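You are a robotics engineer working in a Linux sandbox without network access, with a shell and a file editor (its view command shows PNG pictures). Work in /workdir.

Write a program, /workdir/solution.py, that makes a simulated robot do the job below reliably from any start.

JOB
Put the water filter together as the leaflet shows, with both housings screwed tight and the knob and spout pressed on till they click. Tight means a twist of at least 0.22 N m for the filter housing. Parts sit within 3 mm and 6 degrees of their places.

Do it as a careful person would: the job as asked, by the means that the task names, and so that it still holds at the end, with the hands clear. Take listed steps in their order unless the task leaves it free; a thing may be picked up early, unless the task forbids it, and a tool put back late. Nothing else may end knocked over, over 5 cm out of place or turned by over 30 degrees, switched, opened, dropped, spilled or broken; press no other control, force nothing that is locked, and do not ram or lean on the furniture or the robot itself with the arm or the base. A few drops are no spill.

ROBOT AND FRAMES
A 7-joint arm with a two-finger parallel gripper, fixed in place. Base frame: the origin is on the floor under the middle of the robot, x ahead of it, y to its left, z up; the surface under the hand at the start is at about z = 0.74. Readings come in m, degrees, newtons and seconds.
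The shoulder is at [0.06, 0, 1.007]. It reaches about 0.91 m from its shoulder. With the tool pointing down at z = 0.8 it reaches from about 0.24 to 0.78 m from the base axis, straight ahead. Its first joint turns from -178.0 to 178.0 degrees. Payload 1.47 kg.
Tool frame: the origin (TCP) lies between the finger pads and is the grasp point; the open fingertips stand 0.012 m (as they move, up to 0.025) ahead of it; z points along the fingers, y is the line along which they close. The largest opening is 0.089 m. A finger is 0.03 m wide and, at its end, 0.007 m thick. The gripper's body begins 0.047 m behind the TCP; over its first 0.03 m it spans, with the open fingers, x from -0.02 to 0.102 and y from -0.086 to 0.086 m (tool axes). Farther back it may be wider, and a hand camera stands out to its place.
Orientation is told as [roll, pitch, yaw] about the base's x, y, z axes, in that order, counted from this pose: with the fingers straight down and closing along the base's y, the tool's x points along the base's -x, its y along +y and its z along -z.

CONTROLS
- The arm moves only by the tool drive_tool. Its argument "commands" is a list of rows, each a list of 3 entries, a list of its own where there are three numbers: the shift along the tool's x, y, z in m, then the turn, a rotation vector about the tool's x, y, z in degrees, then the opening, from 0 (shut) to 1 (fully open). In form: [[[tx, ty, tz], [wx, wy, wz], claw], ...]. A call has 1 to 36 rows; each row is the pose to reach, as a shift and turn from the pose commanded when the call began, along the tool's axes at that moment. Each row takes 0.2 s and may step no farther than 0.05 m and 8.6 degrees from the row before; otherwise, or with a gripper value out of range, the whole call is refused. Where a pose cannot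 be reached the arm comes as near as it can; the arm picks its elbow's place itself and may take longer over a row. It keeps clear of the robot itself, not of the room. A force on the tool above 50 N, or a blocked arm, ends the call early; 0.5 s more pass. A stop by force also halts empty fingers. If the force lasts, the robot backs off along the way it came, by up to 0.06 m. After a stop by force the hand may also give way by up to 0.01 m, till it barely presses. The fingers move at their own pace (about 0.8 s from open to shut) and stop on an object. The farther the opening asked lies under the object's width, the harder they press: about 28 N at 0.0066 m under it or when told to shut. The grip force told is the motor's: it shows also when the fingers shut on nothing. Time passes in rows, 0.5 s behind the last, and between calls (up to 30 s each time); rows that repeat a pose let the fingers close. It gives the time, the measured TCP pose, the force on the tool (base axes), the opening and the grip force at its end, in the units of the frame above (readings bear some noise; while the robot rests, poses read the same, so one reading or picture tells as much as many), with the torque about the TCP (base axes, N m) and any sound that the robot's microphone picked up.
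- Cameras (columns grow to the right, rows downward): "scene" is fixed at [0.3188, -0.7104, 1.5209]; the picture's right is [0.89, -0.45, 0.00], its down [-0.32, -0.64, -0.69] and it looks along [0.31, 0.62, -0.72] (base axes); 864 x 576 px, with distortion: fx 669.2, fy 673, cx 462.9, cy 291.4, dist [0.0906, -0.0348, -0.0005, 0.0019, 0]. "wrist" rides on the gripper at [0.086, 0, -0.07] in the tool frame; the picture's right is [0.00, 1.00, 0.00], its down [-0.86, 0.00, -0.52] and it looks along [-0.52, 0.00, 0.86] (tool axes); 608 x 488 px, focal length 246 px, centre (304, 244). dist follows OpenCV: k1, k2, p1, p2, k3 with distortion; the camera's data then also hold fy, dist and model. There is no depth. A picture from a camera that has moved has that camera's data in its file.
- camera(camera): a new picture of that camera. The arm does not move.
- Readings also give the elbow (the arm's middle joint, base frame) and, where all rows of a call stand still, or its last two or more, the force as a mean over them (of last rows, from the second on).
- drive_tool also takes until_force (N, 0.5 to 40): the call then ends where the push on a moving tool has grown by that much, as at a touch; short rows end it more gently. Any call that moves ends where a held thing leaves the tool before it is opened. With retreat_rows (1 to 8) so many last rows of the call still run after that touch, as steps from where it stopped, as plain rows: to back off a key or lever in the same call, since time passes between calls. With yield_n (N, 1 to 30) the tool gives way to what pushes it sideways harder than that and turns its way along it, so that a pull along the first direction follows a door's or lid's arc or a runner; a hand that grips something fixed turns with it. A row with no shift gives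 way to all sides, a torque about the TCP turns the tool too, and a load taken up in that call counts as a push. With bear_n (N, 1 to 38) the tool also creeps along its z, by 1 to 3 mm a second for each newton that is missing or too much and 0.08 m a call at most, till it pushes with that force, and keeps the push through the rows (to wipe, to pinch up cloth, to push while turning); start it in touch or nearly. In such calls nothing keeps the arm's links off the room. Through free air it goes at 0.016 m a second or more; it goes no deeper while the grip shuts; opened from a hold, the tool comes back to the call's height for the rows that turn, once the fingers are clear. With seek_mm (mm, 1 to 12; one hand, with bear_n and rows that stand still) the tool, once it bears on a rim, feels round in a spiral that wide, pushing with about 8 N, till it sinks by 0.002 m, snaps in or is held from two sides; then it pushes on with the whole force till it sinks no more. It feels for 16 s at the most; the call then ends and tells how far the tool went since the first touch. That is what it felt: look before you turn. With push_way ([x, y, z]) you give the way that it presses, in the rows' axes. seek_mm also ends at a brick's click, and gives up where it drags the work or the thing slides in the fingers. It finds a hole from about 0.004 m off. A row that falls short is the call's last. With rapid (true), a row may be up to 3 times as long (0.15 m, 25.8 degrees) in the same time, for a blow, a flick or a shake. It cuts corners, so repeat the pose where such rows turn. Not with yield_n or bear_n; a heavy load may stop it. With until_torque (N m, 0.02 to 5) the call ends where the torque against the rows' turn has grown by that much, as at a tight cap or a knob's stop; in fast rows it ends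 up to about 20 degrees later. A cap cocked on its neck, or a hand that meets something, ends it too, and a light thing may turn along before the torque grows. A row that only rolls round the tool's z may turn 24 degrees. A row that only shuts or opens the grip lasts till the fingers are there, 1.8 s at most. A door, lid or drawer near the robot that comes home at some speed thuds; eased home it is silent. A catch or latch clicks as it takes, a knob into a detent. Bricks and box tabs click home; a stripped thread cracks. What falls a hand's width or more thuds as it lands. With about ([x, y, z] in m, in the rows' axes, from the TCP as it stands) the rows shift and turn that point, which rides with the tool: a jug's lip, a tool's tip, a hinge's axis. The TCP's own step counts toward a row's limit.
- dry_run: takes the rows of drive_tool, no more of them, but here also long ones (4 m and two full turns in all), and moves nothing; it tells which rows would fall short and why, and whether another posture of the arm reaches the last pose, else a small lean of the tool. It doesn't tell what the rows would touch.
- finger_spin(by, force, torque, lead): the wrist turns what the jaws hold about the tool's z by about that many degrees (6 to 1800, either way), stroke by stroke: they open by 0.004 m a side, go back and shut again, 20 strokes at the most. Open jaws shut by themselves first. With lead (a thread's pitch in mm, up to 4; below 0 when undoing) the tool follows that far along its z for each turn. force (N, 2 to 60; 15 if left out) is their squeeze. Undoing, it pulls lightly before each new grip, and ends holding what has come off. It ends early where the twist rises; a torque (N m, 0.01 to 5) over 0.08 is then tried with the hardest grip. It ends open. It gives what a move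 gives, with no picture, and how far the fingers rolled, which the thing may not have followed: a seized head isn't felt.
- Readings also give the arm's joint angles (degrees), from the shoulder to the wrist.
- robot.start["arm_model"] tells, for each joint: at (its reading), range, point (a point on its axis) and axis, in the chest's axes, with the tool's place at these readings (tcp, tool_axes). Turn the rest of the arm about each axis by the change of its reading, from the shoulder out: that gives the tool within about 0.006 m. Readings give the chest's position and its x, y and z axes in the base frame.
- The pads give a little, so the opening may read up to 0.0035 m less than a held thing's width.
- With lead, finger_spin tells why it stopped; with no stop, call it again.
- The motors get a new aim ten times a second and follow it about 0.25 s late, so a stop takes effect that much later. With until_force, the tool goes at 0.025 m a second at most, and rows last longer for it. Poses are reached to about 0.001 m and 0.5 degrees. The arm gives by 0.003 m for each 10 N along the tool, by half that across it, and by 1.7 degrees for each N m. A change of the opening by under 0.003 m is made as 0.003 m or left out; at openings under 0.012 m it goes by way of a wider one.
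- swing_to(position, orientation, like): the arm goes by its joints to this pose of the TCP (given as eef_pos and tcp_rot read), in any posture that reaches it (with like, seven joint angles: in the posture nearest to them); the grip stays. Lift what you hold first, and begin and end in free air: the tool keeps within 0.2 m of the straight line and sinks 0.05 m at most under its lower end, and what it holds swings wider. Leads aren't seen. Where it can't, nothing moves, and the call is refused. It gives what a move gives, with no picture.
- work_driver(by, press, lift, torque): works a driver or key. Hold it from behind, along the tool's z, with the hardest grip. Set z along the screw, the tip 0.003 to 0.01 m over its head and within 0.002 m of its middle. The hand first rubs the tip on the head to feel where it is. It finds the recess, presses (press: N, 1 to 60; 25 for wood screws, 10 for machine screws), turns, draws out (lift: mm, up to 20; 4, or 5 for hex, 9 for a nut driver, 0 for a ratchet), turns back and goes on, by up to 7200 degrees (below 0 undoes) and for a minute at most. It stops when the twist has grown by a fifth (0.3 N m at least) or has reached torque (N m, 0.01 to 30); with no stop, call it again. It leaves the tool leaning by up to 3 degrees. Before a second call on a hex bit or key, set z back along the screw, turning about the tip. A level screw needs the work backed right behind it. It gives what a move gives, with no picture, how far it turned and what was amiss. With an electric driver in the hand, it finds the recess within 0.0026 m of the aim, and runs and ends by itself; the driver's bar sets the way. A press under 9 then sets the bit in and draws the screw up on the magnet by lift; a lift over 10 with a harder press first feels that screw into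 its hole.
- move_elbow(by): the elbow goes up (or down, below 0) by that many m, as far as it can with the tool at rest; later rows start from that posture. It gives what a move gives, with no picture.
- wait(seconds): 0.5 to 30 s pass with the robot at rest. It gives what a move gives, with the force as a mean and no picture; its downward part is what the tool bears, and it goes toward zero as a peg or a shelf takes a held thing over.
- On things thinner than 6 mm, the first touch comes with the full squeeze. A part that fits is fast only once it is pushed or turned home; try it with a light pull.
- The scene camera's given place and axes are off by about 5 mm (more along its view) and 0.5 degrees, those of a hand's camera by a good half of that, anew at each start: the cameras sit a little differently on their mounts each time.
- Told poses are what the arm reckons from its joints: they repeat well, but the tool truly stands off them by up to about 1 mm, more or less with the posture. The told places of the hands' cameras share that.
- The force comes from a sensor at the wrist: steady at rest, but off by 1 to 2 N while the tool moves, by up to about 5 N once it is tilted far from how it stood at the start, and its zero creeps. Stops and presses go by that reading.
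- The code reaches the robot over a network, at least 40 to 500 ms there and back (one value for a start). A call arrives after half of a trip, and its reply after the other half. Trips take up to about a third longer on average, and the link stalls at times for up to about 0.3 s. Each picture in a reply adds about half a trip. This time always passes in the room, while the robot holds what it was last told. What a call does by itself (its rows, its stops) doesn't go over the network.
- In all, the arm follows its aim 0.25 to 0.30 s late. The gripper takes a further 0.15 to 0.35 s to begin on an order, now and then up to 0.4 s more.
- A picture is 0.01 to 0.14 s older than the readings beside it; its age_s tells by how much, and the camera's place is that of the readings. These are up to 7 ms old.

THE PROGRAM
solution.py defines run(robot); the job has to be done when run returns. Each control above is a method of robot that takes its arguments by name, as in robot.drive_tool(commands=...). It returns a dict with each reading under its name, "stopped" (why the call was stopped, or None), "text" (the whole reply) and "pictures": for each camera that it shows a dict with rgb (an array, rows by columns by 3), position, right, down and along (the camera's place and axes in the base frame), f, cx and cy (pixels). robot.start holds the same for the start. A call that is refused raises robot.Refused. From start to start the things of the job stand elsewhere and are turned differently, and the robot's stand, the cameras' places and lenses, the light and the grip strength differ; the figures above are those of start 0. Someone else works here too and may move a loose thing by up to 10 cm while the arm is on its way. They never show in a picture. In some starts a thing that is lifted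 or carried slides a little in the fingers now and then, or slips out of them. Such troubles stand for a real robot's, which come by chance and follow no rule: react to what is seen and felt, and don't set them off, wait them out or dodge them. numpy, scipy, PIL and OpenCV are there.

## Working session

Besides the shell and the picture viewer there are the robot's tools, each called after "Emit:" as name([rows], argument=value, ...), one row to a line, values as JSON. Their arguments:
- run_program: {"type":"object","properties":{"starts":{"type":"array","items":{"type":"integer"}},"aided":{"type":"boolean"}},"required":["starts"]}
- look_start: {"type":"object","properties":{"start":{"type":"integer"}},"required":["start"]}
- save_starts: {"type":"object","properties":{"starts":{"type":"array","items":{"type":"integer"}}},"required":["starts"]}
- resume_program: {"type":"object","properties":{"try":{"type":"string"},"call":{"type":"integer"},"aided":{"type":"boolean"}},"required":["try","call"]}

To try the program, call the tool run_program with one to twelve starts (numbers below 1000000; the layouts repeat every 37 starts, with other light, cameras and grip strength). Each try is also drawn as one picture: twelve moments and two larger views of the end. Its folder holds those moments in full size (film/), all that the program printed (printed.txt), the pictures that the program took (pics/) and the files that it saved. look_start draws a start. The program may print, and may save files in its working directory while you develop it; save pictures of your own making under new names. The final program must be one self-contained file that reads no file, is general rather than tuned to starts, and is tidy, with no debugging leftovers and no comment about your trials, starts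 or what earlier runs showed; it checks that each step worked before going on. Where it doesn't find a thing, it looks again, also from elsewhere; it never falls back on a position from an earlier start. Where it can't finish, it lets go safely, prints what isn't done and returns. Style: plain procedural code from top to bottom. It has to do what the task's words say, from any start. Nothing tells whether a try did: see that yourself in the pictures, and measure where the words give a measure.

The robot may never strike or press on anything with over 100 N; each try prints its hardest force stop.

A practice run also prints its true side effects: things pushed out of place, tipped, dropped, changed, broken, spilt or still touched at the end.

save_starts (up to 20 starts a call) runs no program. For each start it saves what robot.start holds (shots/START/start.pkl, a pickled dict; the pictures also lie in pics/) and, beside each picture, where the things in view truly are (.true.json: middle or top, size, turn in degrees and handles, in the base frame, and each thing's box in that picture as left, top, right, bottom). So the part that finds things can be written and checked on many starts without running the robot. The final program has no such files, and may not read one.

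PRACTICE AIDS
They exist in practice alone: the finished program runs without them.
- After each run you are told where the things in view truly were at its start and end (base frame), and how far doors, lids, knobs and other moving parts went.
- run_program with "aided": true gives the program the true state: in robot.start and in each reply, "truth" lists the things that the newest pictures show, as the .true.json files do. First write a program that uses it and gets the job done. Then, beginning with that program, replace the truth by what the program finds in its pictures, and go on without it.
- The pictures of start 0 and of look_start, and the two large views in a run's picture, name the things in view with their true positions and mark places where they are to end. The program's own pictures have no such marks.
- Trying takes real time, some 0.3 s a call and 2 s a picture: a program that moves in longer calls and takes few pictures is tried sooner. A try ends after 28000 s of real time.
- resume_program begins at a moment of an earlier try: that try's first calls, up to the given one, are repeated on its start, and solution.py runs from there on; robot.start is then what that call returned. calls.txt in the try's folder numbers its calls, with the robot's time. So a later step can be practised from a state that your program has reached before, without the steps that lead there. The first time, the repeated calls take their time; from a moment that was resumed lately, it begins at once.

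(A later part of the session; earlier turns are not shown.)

```bash
cd /workdir && cat dev/src/e_*.py dev/src/f_*.py
```

```text
# ---------------------------------------------------------------- moving

class Setback(Exception):
    """A step did not go as planned and has to be begun anew."""


def note(reply):
    STATE["reading"] = reply
    STATE["fast"] |= any(sound in str(reply.get("heard")) for sound in ("snap", "click"))
    return reply


def tool_now():
    reading = STATE["reading"]
    axes = Rotation.from_euler("xyz", reading["tcp_rot"], degrees=True).as_matrix() @ TOOL_DOWN
    return frame(axes, reading["eef_pos"])


def joints_now():
    return np.radians(STATE["reading"]["joint angles"])


def opening_now():
    return max(STATE["reading"]["width"], 0.0)


def load():
    """The spheres of the hand and of what it holds, in the tool's frame."""
    spheres = hand_balls(opening_now())
    if STATE["held"]:
        name, in_hand = STATE["held"]
        part = BALLS[KIND[name]]
        spheres = np.vstack([spheres, np.c_[carry(in_hand, part[:, :3]), part[:, 3]]])
    return spheres


def awkwardness(tools):
    """A cost for tool poses, infinite where they are out of reach."""
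    tilt = angle_between(tools[..., :3, 2], -UP)
    outward = unit((tools[..., :3, 3] - SHOULDER) * [1, 1, 0])
    spare = spare_reach(tools)
    cost = 0.4 * (tilt / 60) ** 2 + 0.6 * ramp(tilt, 65, 95) + 1.5 * tools[..., 2, 1] ** 2
    cost += 0.5 * ramp(-spare, -0.04, 0) + 1.5 * ramp(spare, 0.33, 0.45)
    cost += 0.5 * np.maximum(-tools[..., 2, 0], 0) + 0.8 * np.maximum(-(tools[..., :3, 2] * outward).sum(-1), 0)
    cost += 0.05 * (1 - (tools[..., :3, 0] * outward).sum(-1)) ** 2
    return np.where((spare > 0.004) & (spare < 0.47) & (tilt < 95), cost, np.inf)


def arm_gap(joints, solids):
    """The least gap between the arm's links and the solids or the table."""
    elbow, wrist, tool = arm_chain(joints)
    points = [elbow + (wrist - elbow) * share for share in np.linspace(0, 1, 6)]
    points = np.stack(points + [carry(tool, [0, 0, -0.22]), carry(tool, [0, 0, -0.27])], -2)
    radii = [0.1, 0.085, 0.075, 0.07, 0.07, 0.072, 0.048, 0.048]
    return (np.minimum(distance(solids, points, 0.15), points[..., 2] - STATE["table"]) - radii).min(-1)


def posture_for(poses, solids):
    """Joint angles for the first of a chain of tool poses, from which the others can be reached in turn."""
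    if any(np.less(gap_between(poses[0], barred), (25, 16)).all() for barred in STATE["barred"]):
        return None
    options = [postures(pose) for pose in poses]
    options = [q[arm_gap(q, solids) > 0.012] if len(q) else q for q in options]
    if not all(len(q) for q in options):
        return None
    first = current = options[0]
    strain = first[:, 2] ** 2 + 0.3 * first[:, 4] ** 2 + 0.02 * ((first - joints_now()) ** 2).sum(1)
    strain += 3 * ramp(np.abs(first[:, 6]), 2.4, 3.0)
    for following in options[1:]:
        apart = np.abs(current[:, None] - following).max(-1) + 0.2 * norm(current[:, None] - following, axis=-1)
        strain += np.where(apart.min(1) < 0.7, apart.min(1) ** 2, np.inf)
        current = following[apart.argmin(1)]
    return first[np.argmin(strain)] if strain.min() < 5 else None


def route_is_clear(route, spheres, solids):
    """Whether a route through joint angles keeps its distance and height, which may be small only near its ends."""
    path = np.vstack([np.linspace(a, b, int(np.abs(b - a).max() / 0.02) + 2) for a, b in zip(route, route[1:])])
    tools = arm_chain(path)[2]
    gaps = np.minimum(clearance(spheres, tools, solids), arm_gap(path, solids) + 0.01)
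    run = np.r_[0, np.cumsum(norm(np.diff(carry(tools, np.eye(3) * 0.1), axis=0), axis=-1).max(1))]
    heights = (carry(tools, spheres[:, :3])[..., 2] - spheres[:, 3]).min(1) - STATE["table"]
    for value, slope, leeway, enough in ((gaps, 0.12, 0.003, 0.028), (heights, 0.35, 0.02, 0.11)):
        needed = np.minimum(value[0] + slope * run, value[-1] + slope * (run[-1] - run)) - leeway
        if (value < np.minimum(needed, enough)).any():
            return False
    return True


def swing(robot, joints, halvings=3):
    """Takes the arm to joint angles, in two halves where it refuses to go at once."""
    tool = arm_chain(joints)[2]
    angles = Rotation.from_matrix(tool[:3, :3] @ TOOL_DOWN).as_euler("xyz", degrees=True)
    try:
        reply = note(robot.swing_to(position=tool[:3, 3].tolist(), orientation=angles.tolist(),
                                    like=np.degrees(joints).tolist()))
    except robot.Refused as refusal:
        if not halvings:
            raise Setback(str(refusal)) from refusal
        swing(robot, (joints_now() + joints) / 2, halvings - 1)
        return swing(robot, joints, halvings - 1)
    STATE["aim"] = tool_now() if reply["stopped"] else tool
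    if reply["stopped"]:
        raise Setback(reply["stopped"])


def ways_out(joints, spheres, solids):
    """Routes from a posture into free air, the shortest first.

    The arm rears back or lifts the hand, and may go on to an easy posture high over the table.
    """
    tool, rear = arm_chain(joints)[2], np.radians([0, -1, 0, 0, 0, 0, 0])
    easy = np.radians([heading(tool[:3, 3] - SHOULDER), -25, 0, 115, 0, 55, np.degrees(joints[6]) / 2])
    routes = [[joints, joints + degrees * rear] for degrees in (6, 14, 26)]
    for lift in (0.08, 0.17):
        options = postures(shift(z=lift) @ tool)
        if len(options):
            lifted = options[np.argmin(norm(options - joints, axis=1))]
            routes += [[joints, lifted], [joints, lifted, lifted + 25 * rear]]
    routes = [[joints]] + [route for route in routes
                           if route[-1][1] > JOINT_RANGE[1, 0] and route_is_clear(route, spheres, solids)]
    return routes + [route + [easy] for route in routes if route_is_clear(route + [easy], spheres, solids)][:1]


def find_route(goal):
    """A way through free air to the joint angles goal, or None."""
    spheres, solids, start = load(), obstacles(), joints_now()
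    if route_is_clear([start, goal], spheres, solids):
        return [start, goal]
    outs, ins = ways_out(start, spheres, solids), ways_out(goal, spheres, solids)
    for first, last in sorted(np.ndindex(len(outs), len(ins)), key=sum)[1:]:
        route = outs[first] + ins[last][::-1]
        if route_is_clear(route, spheres, solids):
            return route
    return None


def travel(robot, goal):
    route, STATE["goal"] = find_route(goal), arm_chain(goal)[2]
    if route is None:
        raise Setback("no free way for the arm")
    for a, b in zip(route, route[1:]):
        pieces = int(np.abs((b - a) * [1, 1.3, 1, 1.3, 1, 1, 0.4]).max() / 1.2) + 1
        for joints in np.linspace(a, b, pieces + 1)[1:]:
            swing(robot, joints)


def drive(robot, poses, **options):
    """Moves the tool through poses, one a row."""
    start = STATE["aim"]
    steps = [inv(start) @ pose for pose in poses]
    rows = [[step[:3, 3].tolist(), Rotation.from_matrix(step[:3, :3]).as_rotvec(degrees=True).tolist(), STATE["claw"]]
            for step in steps]
    reply = note(robot.drive_tool(commands=rows, **options))
    STATE["aim"] = poses[-1]
    if reply["stopped"] or any(key.startswith("out of reach") for key in reply):
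        way = poses[-1][:3, 3] - start[:3, 3]
        share = (tool_now()[:3, 3] - start[:3, 3]) @ way / (way @ way + 1e-12)
        STATE["aim"] = frame(poses[-1][:3, :3], start[:3, 3] + share * way)
        if "until_force" not in options or not reply["stopped"] or "changed by" not in reply["stopped"]:
            STATE["aim"] = tool_now()
            raise Setback(reply["stopped"] or "out of reach")
    return reply


def move(robot, goal, stride=0.02, dwell=0, **options):
    """Moves the tool straight to goal and lets it settle there for dwell rows."""
    start = STATE["aim"]
    step = difference(goal, start, start[:3, 3])
    count = int(np.clip(np.ceil(max(norm(step[:3]) / stride, np.degrees(norm(step[3:])) / 6)), 1, 36 - dwell))
    shares = np.r_[np.arange(1, count + 1) / count, [1] * dwell]
    return drive(robot, nudge(shares[:, None] * step, start[:3, 3]) @ start, **options)


def feel(robot, goal, force=4.0, stride=0.002, dwell=0):
    """Moves gently towards goal; tells whether the tool met something on the way."""
    return bool(move(robot, goal, stride, dwell, until_force=force)["stopped"])


def jaws(robot, opening):
    STATE["claw"] = min(opening / FULL_OPENING, 1.0)
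    return note(robot.drive_tool(commands=[[[0, 0, 0], [0, 0, 0], STATE["claw"]]]))["width"]


def push(robot, force, point, idle):
    """One step towards bearing on point with a force, allowing for the way the arm gives.

    force is what the tool is to feel, and idle is the reading from before the touch.
    """
    reading, tool = STATE["reading"], tool_now()
    felt = np.r_[reading.get("mean force", reading["force"]), reading["moment"]] - idle
    step = compliance(joints_now()) @ (felt - np.r_[force, np.cross(point - tool[:3, 3], force)])
    return move(robot, nudge(step, STATE["aim"][:3, 3]) @ STATE["aim"], 0.003, dwell=2)


def rest(robot):
    """Lets the arm come to rest in free air; gives the force and torque that it reads there."""
    reading = note(robot.wait(seconds=0.5))
    STATE["aim"] = tool_now()
    return np.r_[reading["force"], reading["moment"]]


# ---------------------------------------------------------------- looking

def look(robot, scale=1.0):
    rest(robot)
    return make_view(robot.camera(camera="wrist")["pictures"]["wrist"], tool_now(), opening_now(), scale)


def camera_at(target, away, azimuth, tilt, roll):
    """Tool poses from which the camera has target a little above the middle of its picture."""
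    camera = (shift(*target) @ turn(Z, azimuth) @ turn(Y, tilt) @ shift(z=away)
              @ turn(Z, roll - azimuth - 90) @ turn(X, 180 - 12))
    return camera @ inv(STATE["camera"])


def overview(robot, azimuths, outward=0.565):
    """Pictures from high above the table."""
    views = []
    for azimuth in sorted(azimuths, reverse=bool(heading(tool_now()[:3, 3]) > np.mean(azimuths))):
        spot = carry(shift(*SHOULDER[:2], STATE["table"]) @ turn(Z, azimuth), [outward, 0, 0])
        joints = posture_for([camera_at(spot, 0.52, azimuth + 180, 12, azimuth)], obstacles())
        if joints is not None and find_route(joints):
            travel(robot, joints)
            views.append(look(robot))
    return views


def close_views(robot, name, target, away, count, varied=False):
    """Pictures of a thing, aimed at target, from different sides and from places where little is in the way.

    With varied, the camera is also rolled differently for each.
    """
    solids, facing = obstacles(), heading(target - SHOULDER)
    rolls = np.arange(-150, 151, 30) if varied else np.arange(-60, 61, 30)
    azimuth, tilt, roll, far = (grid.ravel() for grid in np.meshgrid(
        np.arange(0, 360, 30) + facing + RANDOM.uniform(-15, 15), [8, 22, 36, 50], rolls, [1, 1.3, 1.7]))
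    tools = np.array([camera_at(target, away * f, a, t, facing + r) for a, t, r, f in zip(azimuth, tilt, roll, far)])
    usable = (spare_reach(tools) > 0.01) & (clearance(load(), tools, solids) > 0.025)
    tools, tilt, roll, far = tools[usable], tilt[usable], roll[usable], far[usable]
    eyes = (tools @ STATE["camera"])[:, :3, 3]
    cost = 1.2 * (far - 1) + (np.abs(tilt - 22) / 45) ** 2 + (0 if varied else 0.2 * (roll / 60) ** 2)
    cost += 0.5 * awkwardness(tools)
    cost -= (1 if varied else 3) * share_shown(name, tools, opening_now())
    views = []
    for _ in range(60):
        if len(views) == count or not np.isfinite(cost).any():
            break
        best = np.argmin(cost + 0.5 * norm(tools[:, :3, 3] - tool_now()[:3, 3], axis=1))
        joints = posture_for([tools[best]], solids)
        cost[best] = np.inf
        if joints is not None and find_route(joints):
            travel(robot, joints)
            views.append(look(robot))
            cost += (1.0 if varied else 2.5) * ramp(-angle_between(eyes - target, eyes[best] - target), -50, 0) ** 1.5
            cost += varied * 1.2 * ramp(-np.abs(wrap(roll - roll[best])), -100, 0)
    return views


# ---------------------------------------------------------------- keeping track of the things

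SWEEPS = [((-48, -16, 16, 48), 0.565), ((-64, -32, 0, 32, 64), 0.64), ((-57, -22, 22, 57), 0.535)]


def overlaps(name, pose):
    """Whether a thing at this pose would be inside another one."""
    solids = [solid for solid in obstacles(name, *STATE["lost"]) if solid["colour"] not in (None, "metal")]
    return (distance(solids, carry(pose, BALLS[KIND[name]][:, :3])) < -0.004).mean() > 0.15


def locate(name, views, around=(0.45, 0.0), radius=1.1, hints=()):
    """Searches the pictures for a thing and notes its pose; tells whether it was found.

    A thing that is not found counts as lost, but its last pose is still avoided.
    """
    found = [(pose, score) for pose, score in search(name, views, around, radius) if not overlaps(name, pose)]
    votes = [evidence(name, view) for view in views]
    best = 0.0
    likely = [pose for pose, score in found[:3] if score > max(0.15, found[0][1] - 0.25)]
    for index, guess in enumerate([*hints, *likely]):
        pose, met = measure(name, views, guess)
        score = agreement(name, views, votes, pose)[0]
        if KIND[name] == "spout":
            sure = met > 0.35 and (met + score > 0.45 or index < len(hints))
        else:
            sure = met > 0.35 and met + score > 0.45 or met > 0.2 and score > 0.3
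        if sure and met + 0.5 * score > best and not overlaps(name, pose):
            THINGS[name], best = pose, met + 0.5 * score
    STATE["lost"] = STATE["lost"] - {name} if best else STATE["lost"] | {name}
    return best > 0


def keep_track(views, *but):
    """Corrects the poses of the loose things that the pictures show, and notices those that are gone."""
    for name in [name for name in THINGS if name not in {"base", *but} | STATE["fitted"] | STATE["lost"]]:
        showing = [view for view in views if share_shown(name, view["tool"][None], view["opening"])[0] > 0.7]
        if showing:
            score, shown = agreement(name, showing, [evidence(name, view, 1) for view in showing], THINGS[name])
            pose, met = measure(name, showing, THINGS[name])
            if shown > 0.4 and score + met < 0.25:
                locate(name, views, middle_of(name), 0.15)
            elif len(showing) > 1 and met > 0.55:
                THINGS[name] = pose


def missing():
    held = STATE["held"][:1] if STATE["held"] else ()
    return [name for name in KIND if name in STATE["lost"] or name not in THINGS and name not in held]


def find_missing(robot, wanted):
    """Looks over the whole table, again from elsewhere where needed, till the wanted thing is found."""
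    for azimuths, outward in SWEEPS:
        if wanted in missing():
            views = overview(robot, np.add(azimuths, RANDOM.uniform(-6, 6)), outward)
            keep_track(views)
            for name in missing():
                locate(name, views)
    if wanted not in THINGS:
        raise Setback(f"the {wanted} is nowhere to be seen")


def inspect(robot, name, hints=()):
    """Measures a thing from close by, and searches for it where it is not at its noted place."""
    jaws(robot, FULL_OPENING)
    for attempt in range(4):
        if attempt != 1 or name not in THINGS:
            find_missing(robot, name)
        expected = middle_of(name)
        views = close_views(robot, name, expected, (0.13 + 0.8 * SIZE[KIND[name]]) * (1 + 0.5 * (attempt == 1)), 2)
        found = views and locate(name, views, expected, 0.15, [THINGS[name], *hints])
        keep_track(views, name)
        if found and norm(middle_of(name) - expected) < 0.04:
            return
    raise Setback(f"the {name} could not be measured")


def calibrate(robot):
    """Measures the base from many sides, which also gives how the camera sits and how high the table is."""
    views, results = [], []
    for along_base, away in ((0.04, 0.17), (-0.07, 0.15)):
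        views += close_views(robot, "base", carry(THINGS["base"], (0, along_base, 0.03)), away, 4, varied=True)
    for flip in (0, 180):
        STATE["camera"] = CAMERA_MOUNT
        pose, met = fit("base", views, THINGS["base"] @ turn(Z, flip), (15, 15, 5, 0.05, 0.05, 5), calibrate=True,
                        windows=(24, 16, 10, 6, 4, 3, 2, 2, 2))
        results.append((met, pose, STATE["camera"]))
    met, THINGS["base"], STATE["camera"] = max(results, key=lambda result: result[0])
    if met < 0.5:
        STATE["camera"] = CAMERA_MOUNT
        raise Setback("the base could not be measured")
    STATE["table"] = THINGS["base"][2, 3]
    return views


def survey(robot, azimuths, outward):
    """Finds the table, the base and everything around it."""
    THINGS.clear()
    STATE["lost"] = set()
    views = overview(robot, azimuths, outward)
    STATE["top"] = find_table(views)
    for name in KIND:
        for pose, score in search(name, views)[:1]:
            if score > 0.1:
                THINGS[name] = pose
    if "base" not in THINGS:
        raise Setback("the base is nowhere to be seen")
    close = calibrate(robot)
    for name in KIND:
        if name != "base" and not locate(name, views):
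            locate(name, views + close)
    keep_track(views + close)
```

```bash
cd /workdir && cat dev/src/g_*.py dev/src/h_*.py
```

```text
# ---------------------------------------------------------------- choosing grips

GRIP_ZONES = {"white cartridge": [(19, 0, 95)], "black cartridge": [(19, 0, 95)], "knob": [(15, 0, 21)],
              "housing": [(28, 0, 112), (16.2, 115, 134)], "spout": [(14, 16, 50), (4.3, 52, 127)]}
PAD_POINTS = np.array([(0, 16), (0, 7), (9, 7), (-9, 7)]) * MM
STAND_OFF = 0.06


def grips_of(kind):
    """The ways to hold a part, in groups of (width, opening, tool poses in the part's frame, costs).

    A ring is pinched by its wall; other parts are held across their axis, with the tool leaning in any way.
    """
    if kind == "ring":
        pinch = shift(0, 0.0224, fingertip(0.011) + 0.003) @ frame(TOOL_DOWN) @ turn(Z, [0, 180])
        return [(0.011, 0.022, pinch, np.zeros(2))]
    groups = []
    for radius, low, high in np.multiply(GRIP_ZONES[kind], MM):
        tip = fingertip(2 * radius)
        spin, height, lean, pad, flip = (grid.ravel() for grid in np.meshgrid(
            np.arange(0, 360, 15) if kind == "spout" else [0],
            np.linspace(low + 0.008, high - 0.006, int((high - low) / 0.016) + 2),
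            np.arange(0, 181, 10), range(len(PAD_POINTS)), [0, 180]))
        aside, depth = PAD_POINTS[pad].T
        grips = (turn(Z, spin) @ shift(z=height) @ turn(Y, lean) @ frame(TOOL_DOWN)
                 @ shift(-aside, 0, depth - tip) @ turn(Z, flip))
        axis = carry(inv(grips), np.arange(low, high, MM)[:, None] * UP)
        contact = ((np.abs(axis[..., 0]) < 0.014) & (np.abs(axis[..., 2] - tip + 0.017) < 0.016)).sum(1)
        cost = ramp(-contact, -26, -8) ** 2 + 0.15 * (depth < 0.01) + 15 * np.abs(aside)
        cost += 40 * (height - (0.04 if kind == "spout" else MIDDLE[kind][2])) ** 2
        usable = contact >= 9
        groups += [(2 * radius, 2 * radius + margin, grips[usable], cost[usable] + extra)
                   for margin, extra in ((0.016, 0.0), (0.007, 0.8))]
    return groups


def look_alikes(kind):
    """The turns after which a part is just as it was."""
    spins = turn(Z, [0] if kind == "spout" else np.arange(0, 360, 10))
    if kind.endswith("cartridge"):
        return np.concatenate([spins, spins @ nudge([0, 0, 0, np.pi, 0, 0], MIDDLE[kind])])
    return spins


def rate(tools, width, opening, solids, rise):
    """The cost of gripping or letting go at each tool pose, which is reached from behind or from above."""
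    shut = hand_balls(width)
    spheres = np.vstack([hand_balls(opening), shut[shut[:, 2] > fingertip(width) - 0.006]])
    spheres[:, 3] += 0.004 * (spheres[:, 3] > 0.012)
    cost = awkwardness(tools)
    gaps = np.where(np.isfinite(cost), 0.014, 0.0)
    stations = [(0, back) for back in np.linspace(0, STAND_OFF, 4)] + [(up, 0) for up in np.linspace(0, rise, 4)[1:]]
    for up, back in stations:
        alive = gaps > 0.0015
        if alive.any():
            poses = shift(z=up) @ tools[alive] @ shift(z=-back)
            gap = clearance(spheres, poses, solids, 0.014) * (spare_reach(poses) > 0.004)
            gaps[alive] = np.minimum(gaps[alive], gap)
    return np.where(gaps > 0.0015, cost + 1.2 * ramp(-gaps, -0.014, 0) ** 3, np.inf)


def fits_round(kind, grips, width, opening):
    """Whether the hand can come to these grips and shut there without striking the part itself."""
    fine = np.ones(len(grips), bool)
    for gape, back, needed in ((width, 0, -0.001), (opening, 0, 0.002), (opening, 0.015, 0.002), (opening, 0.03, 0.002)):
        spheres = hand_balls(gape)
        points = carry(grips[fine] @ shift(z=-back), spheres[:, :3])
        fine[fine] = (distance(SHAPES[kind], points, 0.022) - spheres[:, 3]).min(-1) > needed
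    return fine


def pinned(name):
    """The things that lie on a part, so that it cannot be lifted."""
    points = carry(shift(z=np.arange(0.004, 0.04, 0.003)), points_of(name))
    return [other for other in THINGS if other != name and KIND[other] not in LEVEL and other not in STATE["fitted"]
            and (distance(solids_of(other), points) - BALLS[KIND[name]][:, 3]).min() < -0.0018]


def best_places(aim, grips, width, opening, solids):
    """The cost of putting a part down at each of the aim's poses with each grip."""
    tools = aim["poses"][:, None] @ grips
    return rate(tools, width, opening, solids, aim["rise"]) + aim["costs"][:, None]


def place_posture(aim, tool, solids):
    return posture_for([shift(z=aim["rise"]) @ tool, tool, tool @ shift(z=-STAND_OFF)], solids)


def plan_pick(name, aim, solids):
    """The best way to pick a part up so that it can be put down at the aim, or None."""
    kind = KIND[name]
    poses = THINGS[name] @ look_alikes(kind)
    options = []
    for width, opening, grips, costs in grips_of(kind):
        outlook = (awkwardness(aim["poses"][:, None] @ grips) + aim["costs"][:, None]).min(0)
        grips, costs, outlook = (values[np.isfinite(outlook)] for values in (grips, costs, outlook))
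        picks = rate(poses[:, None] @ grips, width, opening, solids, 0.04) + costs
        usable = np.flatnonzero(np.isfinite(picks).any(0))
        usable = usable[fits_round(kind, grips[usable], width, opening)]
        for index in usable:
            options.append((picks[:, index].min() + outlook[index], width, opening, grips[index], picks[:, index]))
    best = dict(cost=np.inf)
    for least, width, opening, grip, picks in sorted(options, key=lambda option: option[0])[:400]:
        if least >= best["cost"]:
            break
        places = best_places(aim, grip[None], width, opening, solids)[:, 0]
        goals = (i for i in np.argsort(places)[:6] if picks.min() + places[i] < best["cost"])
        goal = next((i for i in goals if place_posture(aim, aim["poses"][i] @ grip, solids) is not None), None)
        for index in np.argsort(picks)[:6 if goal is not None else 0]:
            tool = poses[index] @ grip
            if picks[index] + places[goal] < best["cost"]:
                joints = posture_for([tool @ shift(z=-STAND_OFF), tool, shift(z=0.04) @ tool], solids)
                if joints is not None and find_route(joints):
                    best = dict(cost=picks[index] + places[goal], width=width, opening=opening,
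                                grip=grip, tool=tool, joints=joints)
    return best if "tool" in best else None


def first_plan(name, aims, *ignored):
    """The way to pick a part up for the first of the aims for which there is one, or None."""
    for aim in aims:
        plan = plan_pick(name, aim, obstacles(name, *ignored))
        if plan:
            return plan
    return None


def in_the_way(name, aims):
    """The loose parts without which a part could be gripped."""
    gaps = {other: distance(solids_of(other), points_of(name), 0.15).min() for other in THINGS
            if other != name and KIND[other] not in LEVEL and other not in STATE["fitted"]}
    near = [other for other in sorted(gaps, key=gaps.get) if gaps[other] < 0.14][:4]
    return [other for other in near if first_plan(name, aims, other)] or near


def plan_place(aims):
    """The first of the aims where the held part can be put down, as (aim, pose of the part, joint angles)."""
    grip, solids = inv(STATE["held"][1]), obstacles()
    for aim in aims:
        costs = best_places(aim, grip[None], *STATE["grip"], solids)[:, 0]
        costs += 0.1 * norm(aim["poses"][:, :3, :3] @ grip[:3, :3] - tool_now()[:3, :3], axis=(1, 2))
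        for index in np.argsort(costs)[:np.isfinite(costs).sum()]:
            joints = place_posture(aim, aim["poses"][index] @ grip, solids)
            if joints is not None and find_route(joints):
                return aim, aim["poses"][index], joints
    raise Setback("no place for the held part")


def spare_aims(name, near):
    """Aims on a free spot of the table, from which the part is easy to take anew: upright first, then lying."""
    kind = KIND[name]
    reach, azimuth = (grid.ravel() for grid in np.meshgrid(np.arange(0.4, 0.63, 0.02), np.arange(-70, 71, 2.0)))
    spots = carry(shift(*SHOULDER[:2], STATE["table"]) @ turn(Z, azimuth) @ shift(reach), np.zeros(3))
    room = distance(obstacles(name), spots + 0.01 * UP, 0.2)
    cost = 3 * ramp(-room, -0.17, -0.03) + 4 * ramp(-on_table(spots), -0.14, -0.02) + norm(spots - near, axis=1)
    spot = spots[np.argmin(cost + 3 * np.abs(reach - 0.5))]
    aims = []
    for pose in rest_poses(kind)[:1 if kind == "spout" else 2]:
        upright = pose[2, 2] > 0.5
        sides = pose @ turn(Z, [0] if upright else [0, 180] if kind == "spout" else [90, 270])
        poses = (shift(*spot) @ turn(Z, np.arange(0, 360, 15))[:, None] @ sides).reshape(-1, 4, 4)
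        costs = 0.5 + 0.5 * poses[:, :3, 2] @ unit((spot - SHOULDER) * [1, 1, 0])
        aims.append(dict(poses=shift(z=0.008) @ poses, costs=costs, sink=0.008, rise=0.035, leeway=np.inf))
    return aims


# ---------------------------------------------------------------- picking up and putting down

HOVER = 0.04
HOLD_NOISE = dict(ring=0.3, cartridge=1.0, housing=1.5, knob=3.0, spout=3.0)
SPIRAL = [(radius * np.cos(angle), radius * np.sin(angle)) for radius, count in ((0, 1), (0.0013, 6), (0.0027, 10), (0.0042, 12))
          for angle in np.arange(count) * 2 * np.pi / count]


def still_holding():
    return opening_now() > max(STATE["grip"][0] - 0.005, 0.003)


def pick(robot, name, plan):
    """Takes a part with the planned grip, after a last look at it, and lifts it."""
    kind, noted = KIND[name], THINGS[name]
    jaws(robot, plan["opening"])
    travel(robot, plan["joints"])
    view = look(robot)
    pose, met = fit(name, [view], noted, (1, 1, 0.1, 0.1, 0.1, 0.5), windows=(5, 3, 2, 2))
    score, shown = agreement(name, [view], [evidence(name, view, 1)], pose)
    there = (met > 0.55 or met > 0.25 and score > 0.15) and gap_between(pose, noted, MIDDLE[kind])[0] < 3
    if shown > 0.3 and not there and norm(middle_of(name) - STATE["doubted"]) > 0.004:
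        STATE["doubted"] = middle_of(name)
        raise Setback(f"the {name} is no longer where it was")
    tool = pose @ inv(noted) @ plan["tool"] if there and met > 0.4 else plan["tool"]
    move(robot, tool @ shift(z=0.005 - STAND_OFF))
    if feel(robot, tool, 5, 0.005, dwell=2):
        move(robot, STATE["aim"] @ shift(z=-0.002), dwell=1)
        if norm(tool_now()[:3, 3] - tool[:3, 3]) > 0.005:
            raise Setback(f"the hand met something on its way to the {name}")
    elif kind == "ring":
        touched = feel(robot, tool @ shift(z=0.0055), 3, 0.0005, dwell=2)
        move(robot, STATE["aim"] @ shift(z=-0.0012 if touched else -0.003), dwell=1)
    in_hand = inv(tool_now()) @ tool @ inv(plan["grip"])
    STATE["grip"] = (plan["width"], plan["opening"])
    if abs(jaws(robot, 0) - plan["width"]) > 0.005:
        raise Setback(f"the fingers missed the {name}")
    STATE["held"] = (name, shift(z=in_hand[2, 3] - inv(plan["grip"])[2, 3]) @ inv(plan["grip"]))
    STATE["fast"] = False
    del THINGS[name]
    if feel(robot, shift(z=0.04) @ STATE["aim"], 12, 0.005):
        raise Setback(f"the {name} is caught")


def check_hold(robot):
    """Measures whether the held part has slid in the fingers, and notes how it sits there now."""
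    name, in_hand = STATE["held"]
    kind, view = KIND[name], look(robot, 0.5)
    if not still_holding():
        raise Setback(f"the {name} has left the fingers")
    tool, votes = view["tool"], [evidence(name, view)]
    slack = (3, 1, 2, 4, 4, 3) if kind == "ring" else (4, 0.2, 4, 0.2, 5, 0.2)
    pose, met = fit(name, [view], tool @ in_hand, slack, tool[:3, :3], windows=(4, 3, 2, 2, 2))
    if met < 0.55:
        steps = np.array([(x, 0, z, 0, np.radians(a), 0) for x in np.arange(-0.018, 0.02, 0.003)
                          for z in np.arange(-0.018, 0.02, 0.003) for a in range(-40, 41, 4)])
        slid = tool @ nudge(steps, np.array([0, 0, 0.01])) @ in_hand
        order = np.argsort(norm(steps * [3, 0, 3, 0, 0.1, 0], axis=1) - agreement(name, [view], votes, slid)[0])
        for guess in [tool @ in_hand, *slid[order[[0, 3, 10, 30]]]]:
            other, other_met = fit(name, [view], guess, slack, tool[:3, :3], windows=(8, 5, 3, 2, 2, 2))
            if other_met > met + 0.08:
                pose, met = other, other_met
    apart, turned = gap_between(pose, tool @ in_hand)
    if met > 0.25 and max(apart, turned / 2) > HOLD_NOISE[kind.split()[-1]]:
        STATE["held"] = (name, inv(tool) @ pose)


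def lower(robot, aim, tool):
    """Lowers the held part by feel, and tries a little to each side where it comes to rest on a rim."""
    bottom = shift(z=-aim["sink"]) @ tool
    move(robot, shift(z=aim["rise"] - 0.004) @ tool, 0.005, dwell=1)
    for x, y in SPIRAL:
        height = STATE["aim"][2, 3] - bottom[2, 3]
        move(robot, shift(x, y, height) @ bottom)
        if height < 0.035 or not feel(robot, shift(x, y, 0.025) @ bottom, 4, 0.005):
            feel(robot, shift(x, y, -0.006) @ bottom, 4, 0.0015, dwell=2)
        if tool_now()[2, 3] - bottom[2, 3] < aim["leeway"]:
            return
        move(robot, shift(z=0.004) @ STATE["aim"], dwell=1)
        rest(robot)
    move(robot, shift(z=aim["rise"]) @ tool, 0.01)
    raise Setback("the part does not go in")


def let_go(robot, opening, back=STAND_OFF):
    """Opens the fingers and draws the hand back."""
    if STATE["held"]:
        name, in_hand = STATE["held"]
        THINGS[name], STATE["held"] = tool_now() @ in_hand, None
    jaws(robot, opening)
    move(robot, STATE["aim"] @ shift(z=-back), 0.01)


def put_down(robot, aims):
    """Carries the held part to the first of the aims that its grip allows, and leaves it there."""
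    name = STATE["held"][0]
    check_hold(robot)
    for _ in range(4):
        aim, pose, joints = plan_place(aims)
        travel(robot, joints)
        check_hold(robot)
        tool = pose @ inv(STATE["held"][1])
        apart, turned = gap_between(shift(z=aim["rise"]) @ tool, tool_now())
        if apart < 4 and turned < 4:
            lower(robot, aim, tool)
            let_go(robot, 0.016 if KIND[name] == "ring" else STATE["grip"][1])
            return
    raise Setback(f"the {name} does not stay put in the fingers")


def hover(robot, name, paths, opening):
    """Goes to just behind the start of the handiest of some paths of the tool at a part, and gives that path."""
    jaws(robot, opening)
    room = clearance(hand_balls(opening), paths, obstacles(name, "base")).min(1)
    costs = np.where(room > 0.003, awkwardness(paths).mean(1) + ramp(-room, -0.015, 0), np.inf)
    for path in paths[np.argsort(costs)[:np.isfinite(costs).sum()]]:
        joints = posture_for([path[0] @ shift(z=-HOVER), *path[::4], path[-1]], obstacles())
        if joints is not None and find_route(joints):
            travel(robot, joints)
            rest(robot)
            return path
    raise Setback(f"no way to the {name}")


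def press(robot, name, tools, point):
    """Presses on a point of a part with the shut fingertips, towards its foot, harder and harder till it clicks."""
    tool = hover(robot, name, tools[:, None], 0)[0]
    move(robot, shift(z=0.008) @ tool, 0.01, dwell=1)
    idle = rest(robot)
    if not feel(robot, shift(z=-0.008) @ tool, 3, 0.001, dwell=2):
        raise Setback(f"the fingertips missed the {name}")
    way = unit(point - THINGS[name][:3, 3])
    for force in (8, 12, 16, 20, 24, 28, 32, 36, 40, 43, 46, 47):
        if not STATE["fast"]:
            push(robot, force * way, point, idle)
    for force in (10, 2):
        push(robot, force * way, point, idle)
    move(robot, shift(z=HOVER) @ tool, 0.005)


def withdraw(robot):
    """After a setback: lets go of what is not safely held, and takes the hand into free air."""
    rest(robot)
    if STATE["held"] and not still_holding():
        STATE["held"] = None
    if not STATE["held"] and STATE["claw"] == 0:
        jaws(robot, opening_now() + 0.008)
    tool, spheres, solids = tool_now(), load(), obstacles()
    if clearance(spheres, tool, solids) < 0.02:
        inward = 0.03 * unit(SHOULDER - tool[:3, 3])
        ways = [shift(z=0.05) @ tool, tool @ shift(z=-0.05), shift(z=0.035) @ tool @ shift(z=-0.035),
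                shift(*inward + 0.03 * UP) @ tool]
        room = [sum(clearance(spheres, tool + (way - tool) * share, solids) for share in (0.2, 0.5, 1))
                - (spare_reach(way) < 0) for way in ways]
        feel(robot, ways[np.argmax(room)], 15, 0.005)
```

```bash
cd /workdir && cat dev/src/i_*.py; cat dev/z_debug.py; cat dev/build.sh dev/tr.sh dev/ed.py
```

```text
# ---------------------------------------------------------------- the job

STEPS = [("outer ring", "ring", OUTER_BOSS, 0), ("inner ring", "ring", INNER_BOSS, 0),
         ("white cartridge", "white cartridge", OUTER_BOSS, 14.5),
         ("black cartridge", "black cartridge", INNER_BOSS, 14.5),
         ("outer housing", "housing", OUTER_BOSS, 3.5), ("inner housing", "housing", INNER_BOSS, 3.5),
         ("knob", "knob", STEM, 0), ("spout", "spout", SPOUT_HOLE, -15.5)]
TIGHT = 0.3
CROWN = np.array([0.026, 0, 0.1555])
ACROSS_CROWN = shift(*CROWN) @ turn(Z, [0, 180]) @ frame(TOOL_DOWN)

# Per part: the height over its seat for which the grip is planned, how far it may sink from there,
# the height over that from which it is lowered, and how much too high it may come to rest.
APPROACH = dict(ring=(0.042, 0.0145, 0.015, 0.02), cartridge=(0.0, 0.0, 0.045, 0.012),
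                housing=(0.009, 0.0, 0.125, 0.025), knob=(0.002, 0.0, 0.035, 0.007), spout=(0.002, 0.0, 0.04, 0.007))

# How far a part may be off its seat (aside and above in mm, lean in degrees): once put on, and in the end.
PUT_ON = dict(ring=(13, 15, 35), cartridge=(2.5, 2.5, 4), housing=(5, 14, 6), knob=(3, 7, 10), spout=(12, 7, 9))
HOME = (2.8, 2.8, 5)


def is_at(name, seat, limits):
    """Whether a part is within these limits of its seat."""
    middle = MIDDLE[KIND[name]] * UP
    offset = (carry(THINGS[name], middle) - carry(seat, middle)) / MM
    lean = angle_between(THINGS[name][:3, 2], UP)
    return norm(offset[:2]) < limits[0] and -4 < offset[2] < limits[1] and lean < limits[2]


def seat_aim(name, seat):
    """The aim that brings a part to its seat, turned in any way that keeps it clear of the others."""
    kind = KIND[name]
    above, sink, rise, leeway = APPROACH[kind.split()[-1]]
    yaws = np.arange(-180, 180, 15)
    poses = shift(z=above) @ seat @ turn(Z, yaws)
    costs = np.zeros(len(yaws))
    if kind == "spout":
        room = clearance(BALLS[kind], poses, obstacles(name, "base"))
        costs = np.where(room > 0.008, 0.3 * np.abs(yaws) / 180, np.inf)
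    return dict(poses=poses, costs=costs, rise=rise, sink=sink, leeway=leeway)


def from_above(point, ahead):
    """Upright tool poses, turned in all ways, that have point that far ahead of the TCP."""
    return shift(*point) @ turn(Z, np.arange(0, 360, 15)) @ frame(TOOL_DOWN) @ shift(z=-ahead)


def bring(robot, name, seat):
    """Takes a part one step nearer to its seat: onto it, or to where it can be gripped better."""
    aims = [seat_aim(name, seat)] + spare_aims(name, carry(THINGS["base"], (-0.2, 0, 0)))
    if not STATE["held"]:
        if set_aside(robot, pinned(name)):
            return
        plan = first_plan(name, aims)
        if plan is None:
            if set_aside(robot, in_the_way(name, aims)):
                return
            raise Setback(f"no grip on the {name} can be found")
        pick(robot, name, plan)
    put_down(robot, aims)


def set_aside(robot, names):
    """Moves the first of some parts that can be gripped to a free spot; tells whether there was one."""
    for name in names:
        inspect(robot, name)
        aims = spare_aims(name, middle_of(name))
        plan = None if pinned(name) else first_plan(name, aims)
        if plan:
            pick(robot, name, plan)
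            put_down(robot, aims)
            return True
    return False


def ease_down(robot, name, seat):
    """Presses a ring that hangs askew on its boss down with the fingertips, one on each side."""
    yaws = heading(THINGS[name][:3, 2]) + np.array([90, -90, 70, -70, 110, -110]) + RANDOM.uniform(-10, 10)
    tools = shift(*seat[:3, 3]) @ turn(Z, yaws) @ frame(TOOL_DOWN) @ shift(z=-fingertip(0.05) - 0.002)
    tool = hover(robot, name, tools[:, None], 0.05)[0]
    for opening in (0.043, 0.049):
        move(robot, shift(z=0.024) @ tool, 0.01)
        jaws(robot, opening)
        feel(robot, tool, 6, 0.002, dwell=2)
    move(robot, shift(z=HOVER) @ tool, 0.01)


def screw(robot, name, seat):
    """Turns a housing by its top till the twist rises; one that got tight too early is loosened instead."""
    top = np.r_[seat[:2, 3], THINGS[name][2, 3] + 0.1355]
    tool = hover(robot, name, from_above(top, 0.0075)[:, None], 0.05)[0]
    if feel(robot, tool, 5, 0.004, dwell=2):
        raise Setback(f"the hand met something over the {name}")
    if STATE["fast"]:
        note(robot.finger_spin(by=-540, force=40, lead=-3))
        STATE["fast"] = False
    else:
        for _ in range(4):
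            if not STATE["fast"]:
                reply = note(robot.finger_spin(by=540, force=15, torque=TIGHT, lead=3))
                STATE["fast"] = "torque asked for" in (reply["stopped"] or "")
    rest(robot)
    let_go(robot, 0.05, HOVER)


def spout_yaw(seat):
    """By how many degrees the hook has to turn back to the front, without passing the housings."""
    return (heading(THINGS["spout"][:3, 0]) - heading(seat[:3, 0]) + 76) % 360 - 76


def turn_spout(robot, name, seat):
    """Turns the spout by its hook till it points to the front."""
    poses = seat @ turn(Z, np.linspace(spout_yaw(seat), 0, int(abs(spout_yaw(seat)) / 5) + 3))
    path = hover(robot, name, poses @ ACROSS_CROWN[:, None] @ shift(z=-0.009), 0.036)
    if feel(robot, path[0], 5, 0.004, dwell=2) or not 0.004 < jaws(robot, 0) < 0.014:
        raise Setback("the fingers missed the spout's hook")
    for part in np.array_split(path[1:], len(path) // 30 + 1):
        drive(robot, np.concatenate([part, part[-1:], part[-1:]]))
    THINGS[name] = seat
    let_go(robot, 0.03, HOVER)


def advance(robot, name, seat):
    """Looks at a part and does the next thing that it needs; tells whether it was already home and fast."""
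    kind = KIND[name].split()[-1]
    inspect(robot, name, seat @ turn(Z, np.arange(0, 360, 15 if kind == "spout" else 360)))
    home = is_at(name, seat, HOME)
    if not is_at(name, seat, PUT_ON[kind]):
        bring(robot, name, seat)
    elif kind == "ring" and not home:
        ease_down(robot, name, seat)
    elif kind == "housing" and not (home and STATE["fast"]):
        screw(robot, name, seat)
    elif kind == "knob" and not STATE["fast"]:
        THINGS[name], top = seat, carry(seat, (0, 0, 0.023))
        press(robot, name, from_above(top, fingertip(0)), top)
    elif kind == "spout" and abs(spout_yaw(seat)) > 3.5:
        turn_spout(robot, name, seat)
    elif kind == "spout" and not STATE["fast"]:
        THINGS[name] = seat
        press(robot, name, seat @ ACROSS_CROWN @ shift(z=-fingertip(0)), carry(seat, CROWN))
    else:
        return home
    return False


def do_step(robot, kind, seat):
    """Brings a part of this kind to its seat and makes it fast; tells whether that worked."""
    names = [name for name in KIND if KIND[name] == kind and name not in STATE["fitted"]]
    STATE.update(fast=False, barred=[])
    for _ in range(16):
        name = min(names, key=lambda name: norm(middle_of(name) - seat[:3, 3]) if name in THINGS else 9)
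        held = STATE["held"] and STATE["held"][0]
        try:
            if held in names:
                bring(robot, held, seat)
            elif held:
                put_down(robot, spare_aims(held, tool_now()[:3, 3]))
            elif advance(robot, name, seat):
                THINGS[name] = seat
                STATE["fitted"].add(name)
                return True
        except (Setback, robot.Refused) as setback:
            recover(robot, setback)
    return False


def recover(robot, setback):
    """Reports a setback and takes the hand out of it; the place that led to it is avoided for a while."""
    print("trying again:", setback)
    STATE["barred"] = STATE["barred"][-2:] + [STATE["goal"]]
    for _ in range(2):
        try:
            return withdraw(robot)
        except (Setback, robot.Refused) as further:
            print("while drawing back:", further)


def get_bearings(robot):
    """Surveys the table, from other places where that fails; tells whether it worked."""
    for azimuths, outward in SWEEPS:
        try:
            survey(robot, azimuths, outward)
            return True
        except (Setback, robot.Refused) as setback:
            recover(robot, setback)
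    return False


def stand_clear(robot):
    """Puts down what the hand may still hold, if need be right below it, and takes the hand up high."""
    for attempt in range(4):
        try:
            if STATE["held"] and attempt < 2:
                put_down(robot, spare_aims(STATE["held"][0], tool_now()[:3, 3]))
            if STATE["held"]:
                feel(robot, shift(z=STATE["table"] - tool_now()[2, 3]) @ STATE["aim"], 4, 0.005)
                let_go(robot, STATE["grip"][1])
            if overview(robot, [heading(tool_now()[:3, 3]) * (1 - attempt / 3)], 0.5):
                return
        except (Setback, robot.Refused) as setback:
            recover(robot, setback)


def run(robot):
    note(robot.start)
    STATE["aim"] = tool_now()
    steps = list(STEPS)
    if get_bearings(robot):
        while steps and do_step(robot, steps[0][1], seat_pose(*steps[0][2:])):
            steps.pop(0)
    stand_clear(robot)
    print("not done: " + ", ".join(step[0] for step in steps) if steps else "the filter is put together")




# ======================================================= DEBUG (not part of the final program)
import pickle,time,types,traceback,functools
np.set_printoptions(precision=4,suppress=True,linewidth=220)
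LOG=[];DBG=dict(calls=0,truth=None,cache={})
def snapshot(): return dict(things={k:v.copy() for k,v in THINGS.items()},state={k:(set(v) if isinstance(v,set) else v) for k,v in STATE.items() if k!='reading'})
TR=[];_print=print
def say(*a): TR.append(f"[{DBG['calls']}] "+' '.join(map(str,a))+'\n');'OFFLINE' in globals() and _print(*a)
def print(*a,**k): _print(*a,**k);'OFFLINE' in globals() or say('!!',*a)
def spy(robot):
    ns=types.SimpleNamespace(start=robot.start,Refused=robot.Refused)
    def wrapf(n):
        def f(**kw):
            try: r=getattr(robot,n)(**kw)
            except robot.Refused as e: say('    REFUSED',n,str(e)[:60],np.round(STATE['reading']['joint angles']),np.round(kw.get('like',0)));raise
            DBG['calls']+=1
            if n=='camera':
                DBG['truth']=r.get('truth')
                LOG.append(dict(pic={k:v for k,v in r['pictures'][kw['camera']].items() if k!='rgb'},truth=r.get('truth'),r={k:v for k,v in STATE['reading'].items() if k not in('pictures','text')},call=DBG['calls'],ctx=DBG.get('ctx'),**snapshot()))
            else:
                ex={k:v for k,v in r.items() if k in('heard','fingers rolled','the tool went since the first touch') or k.startswith('out of')}
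                if (r['stopped'] or ex): say(f"    {n} {(r['stopped'] or '')[:70].replace('the force on the tool changed by as much as','dF')} {str(ex)[:150] if ex else ''} z={r['eef_pos'][2]} F={r['force']} w={r['width']}")
            return r
        return f
    for n in('swing_to','drive_tool','wait','camera','finger_spin','dry_run'): setattr(ns,n,wrapf(n))
    return ns
CENTRE=dict(spout=(0.0213,0,0.0785),housing=(0,0,0.067),knob=(0,0,0.011))
def true_error(name,pose):
    k=KIND[name].split()[0];T=DBG['truth'] or []
    m=carry(pose,CENTRE.get(k,MIDDLE[KIND[name]]))
    c=[(np.array(t['centre'])-m,t) for t in T if k in t['name']]
    if not c: return ''
    d,t=min(c,key=lambda x:norm(x[0]));return f"err {np.round(-d*1e3,1)} true tilt {t['tilt']} yaw {t['yaw']}"
def describe(name,pose): return f"{name} at {carry(pose,MIDDLE[KIND[name]])} tilt {angle_between(pose[:3,2],UP):.1f} {true_error(name,pose)}"
def off_seat(name, seat):
    offset = (carry(THINGS[name], MIDDLE[KIND[name]] * UP) - carry(seat, MIDDLE[KIND[name]] * UP)) / MM
    return norm(offset[:2]), offset[2], angle_between(THINGS[name][:3, 2], seat[:3, 2])
def dump(): pickle.dump(LOG,open('log.pkl','wb'))
def trace(fn,after=None,before=None,ctx=False):
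    g=globals()[fn]
    def f(*a,**k):
        t0=time.process_time();old=DBG.get('ctx')
        if ctx: DBG['ctx']=(fn,)+tuple(x for x in a if isinstance(x,str))
        b=before(*a,**k) if before else None
        try: r=g(*a,**k)
        finally: DBG['ctx']=old
        if after: after(r,b,time.process_time()-t0,*a,**k)
        return r
    globals()[fn]=f
def tinfo(T): return f"tilt {angle_between(T[:3,2],-UP):.0f} yz {T[2,1]:.2f} xz {T[2,0]:.2f} spare {spare_reach(T):.3f}"
def instrument():
    def a_fit(r,b,t,*a,**k): DBG['met']=r[1];DBG.setdefault('fits',[]).append(r)
    trace('fit',a_fit)
    trace('survey',lambda r,b,t,*a:say(f'survey {t:.0f}s missing',missing(),'base',THINGS['base'][:3,3],round(heading(THINGS['base'][:3,0]),1)),ctx=True)
    trace('inspect',lambda r,b,t,robot,n,*a:say(f'inspect {t:.0f}s',describe(n,THINGS[n])),ctx=True)
    trace('find_missing',None,lambda robot,n:n in missing() and say('find_missing',n,missing()),ctx=True)
    def a_track(r,b,t,*a):
        for n,p in b.items():
            if n in STATE['lost']: say('  track: lost',n)
            elif norm(middle_of(n)-p)>0.008: say('  track: moved',np.round(norm(middle_of(n)-p)*1e3),describe(n,THINGS[n]))
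    trace('keep_track',a_track,lambda *a:{n:middle_of(n) for n in THINGS if n not in STATE['lost']})
    trace('plan_pick',lambda r,b,t,n,aim,*a:say(f"plan {n} seat={aim['leeway']<9} {t:.0f}s",r and f"cost {r['cost']:.2f} w {r['width']:.3f}/{r['opening']:.3f} lean {angle_between(r['grip'][:3,2],-UP):.0f} tcp {r['grip'][:3,3]*1e3} "+tinfo(r['tool'])))
    trace('pick',lambda r,b,t,robot,n,p:say(f"picked met {DBG['met']:.2f} w {opening_now()} dz {(STATE['held'][1]@p['grip'])[2,3]*1e3:.1f}"),ctx=True)
    def a_hold(r,b,t,robot):
        n,h=STATE['held'];P,m=DBG['fits'][0];sc=[1e3,1e3,1e3,57.3,57.3,57.3]
        say(f"hold met {m:.2f}/{max(f[1] for f in DBG['fits']):.2f} w {opening_now()} d",np.round(difference(inv(tool_now())@P,b,np.zeros(3))*sc,1),'TAKEN '+str(np.round(difference(h,b,np.zeros(3))*sc,1)) if h is not b and KIND[n]!='ring' else '',true_error(n,tool_now()@h))
    trace('check_hold',a_hold,lambda robot:(DBG.pop('fits',0),STATE['held'][1])[1],ctx=True)
    trace('plan_place',lambda r,b,t,aims:say(f"place seat={r[0]['leeway']<9} {t:.0f}s",tinfo(r[1]@inv(STATE['held'][1]))))
    trace('lower',lambda r,b,t,robot,aim,tool:say('lowered',np.round((tool_now()[:3,3]-tool[:3,3])*1e3+[0,0,aim['sink']*1e3],1),'F',STATE['reading']['force']))
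    trace('push',lambda r,b,t,robot,force,*a:DBG.setdefault('push',[]).append((round(norm(force)),np.round(r.get('mean force',r['force'])).tolist())))
    trace('press',lambda r,b,t,*a:say('press',STATE['fast'],DBG.pop('push',[])[-4:]))
    trace('is_at',lambda r,b,t,n,seat,lim:off_seat(n,seat)[0]<30 and lim is HOME and say('  is_at',r,np.round(off_seat(n,seat),1),round(wrap(heading(THINGS[n][:3,0])-heading(seat[:3,0])),1) if n=='spout' else ''))
    trace('do_step',lambda r,b,t,robot,k,*a:say('=====',k,r,f"t={STATE['reading']['time_s']:.0f}"))
if 'OFFLINE' not in globals():
    instrument();_run=run
    def run(robot):
        try: _run(spy(robot))
        except Exception: traceback.print_exc(file=__import__('sys').stdout)
        finally:
            dump();print('cpu',round(time.process_time()),'pics',len(LOG));open('trace.txt','w').write(''.join(TR))
cd /workdir; cat dev/src/[a-y]_*.py dev/z_debug.py $1 > solution.py; python3 -c "import solution" && echo built
# usage: tr.sh run from to
awk -F'[][]' -v a=${2:-0} -v b=${3:-99999} '$2>=a && $2<=b' /workdir/runs/$1/trace.txt | cut -c1-${4:-165} | sed 's/  */ /g; s/drive_tool stopped in row/row/; s/: dF was ask[e]* / /' | uniq -f1
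def sub(f,a,b,n=1):
    f='/workdir/dev/src/'+f if '/' not in f else f
    import glob;f=glob.glob(f+'*')[0]
    s=open(f).read();assert a in s,(f,a);assert n==0 or s.count(a)==n,(f,a,s.count(a));open(f,'w').write(s.replace(a,b))
def func(f,name,text):
    """replace a whole top-level function"""
    import glob,re;f=glob.glob('/workdir/dev/src/'+f+'*')[0];s=open(f).read()
    m=re.search(r'^def '+name+r'\(.*?(?=^\S|\Z)',s.replace('\ndef '+name+'(','\ndef '+name+'(',1),re.S|re.M)
    i=s.index('def '+name+'(');j=re.search(r'^\S',s[i+4:][s[i+4:].index('\n'):],re.M)
    j=len(s) if j is None else i+4+s[i+4:].index('\n')+j.start()
    open(f,'w').write(s[:i]+(text.strip('\n')+'\n\n\n' if text.strip() else '')+s[j:])
```

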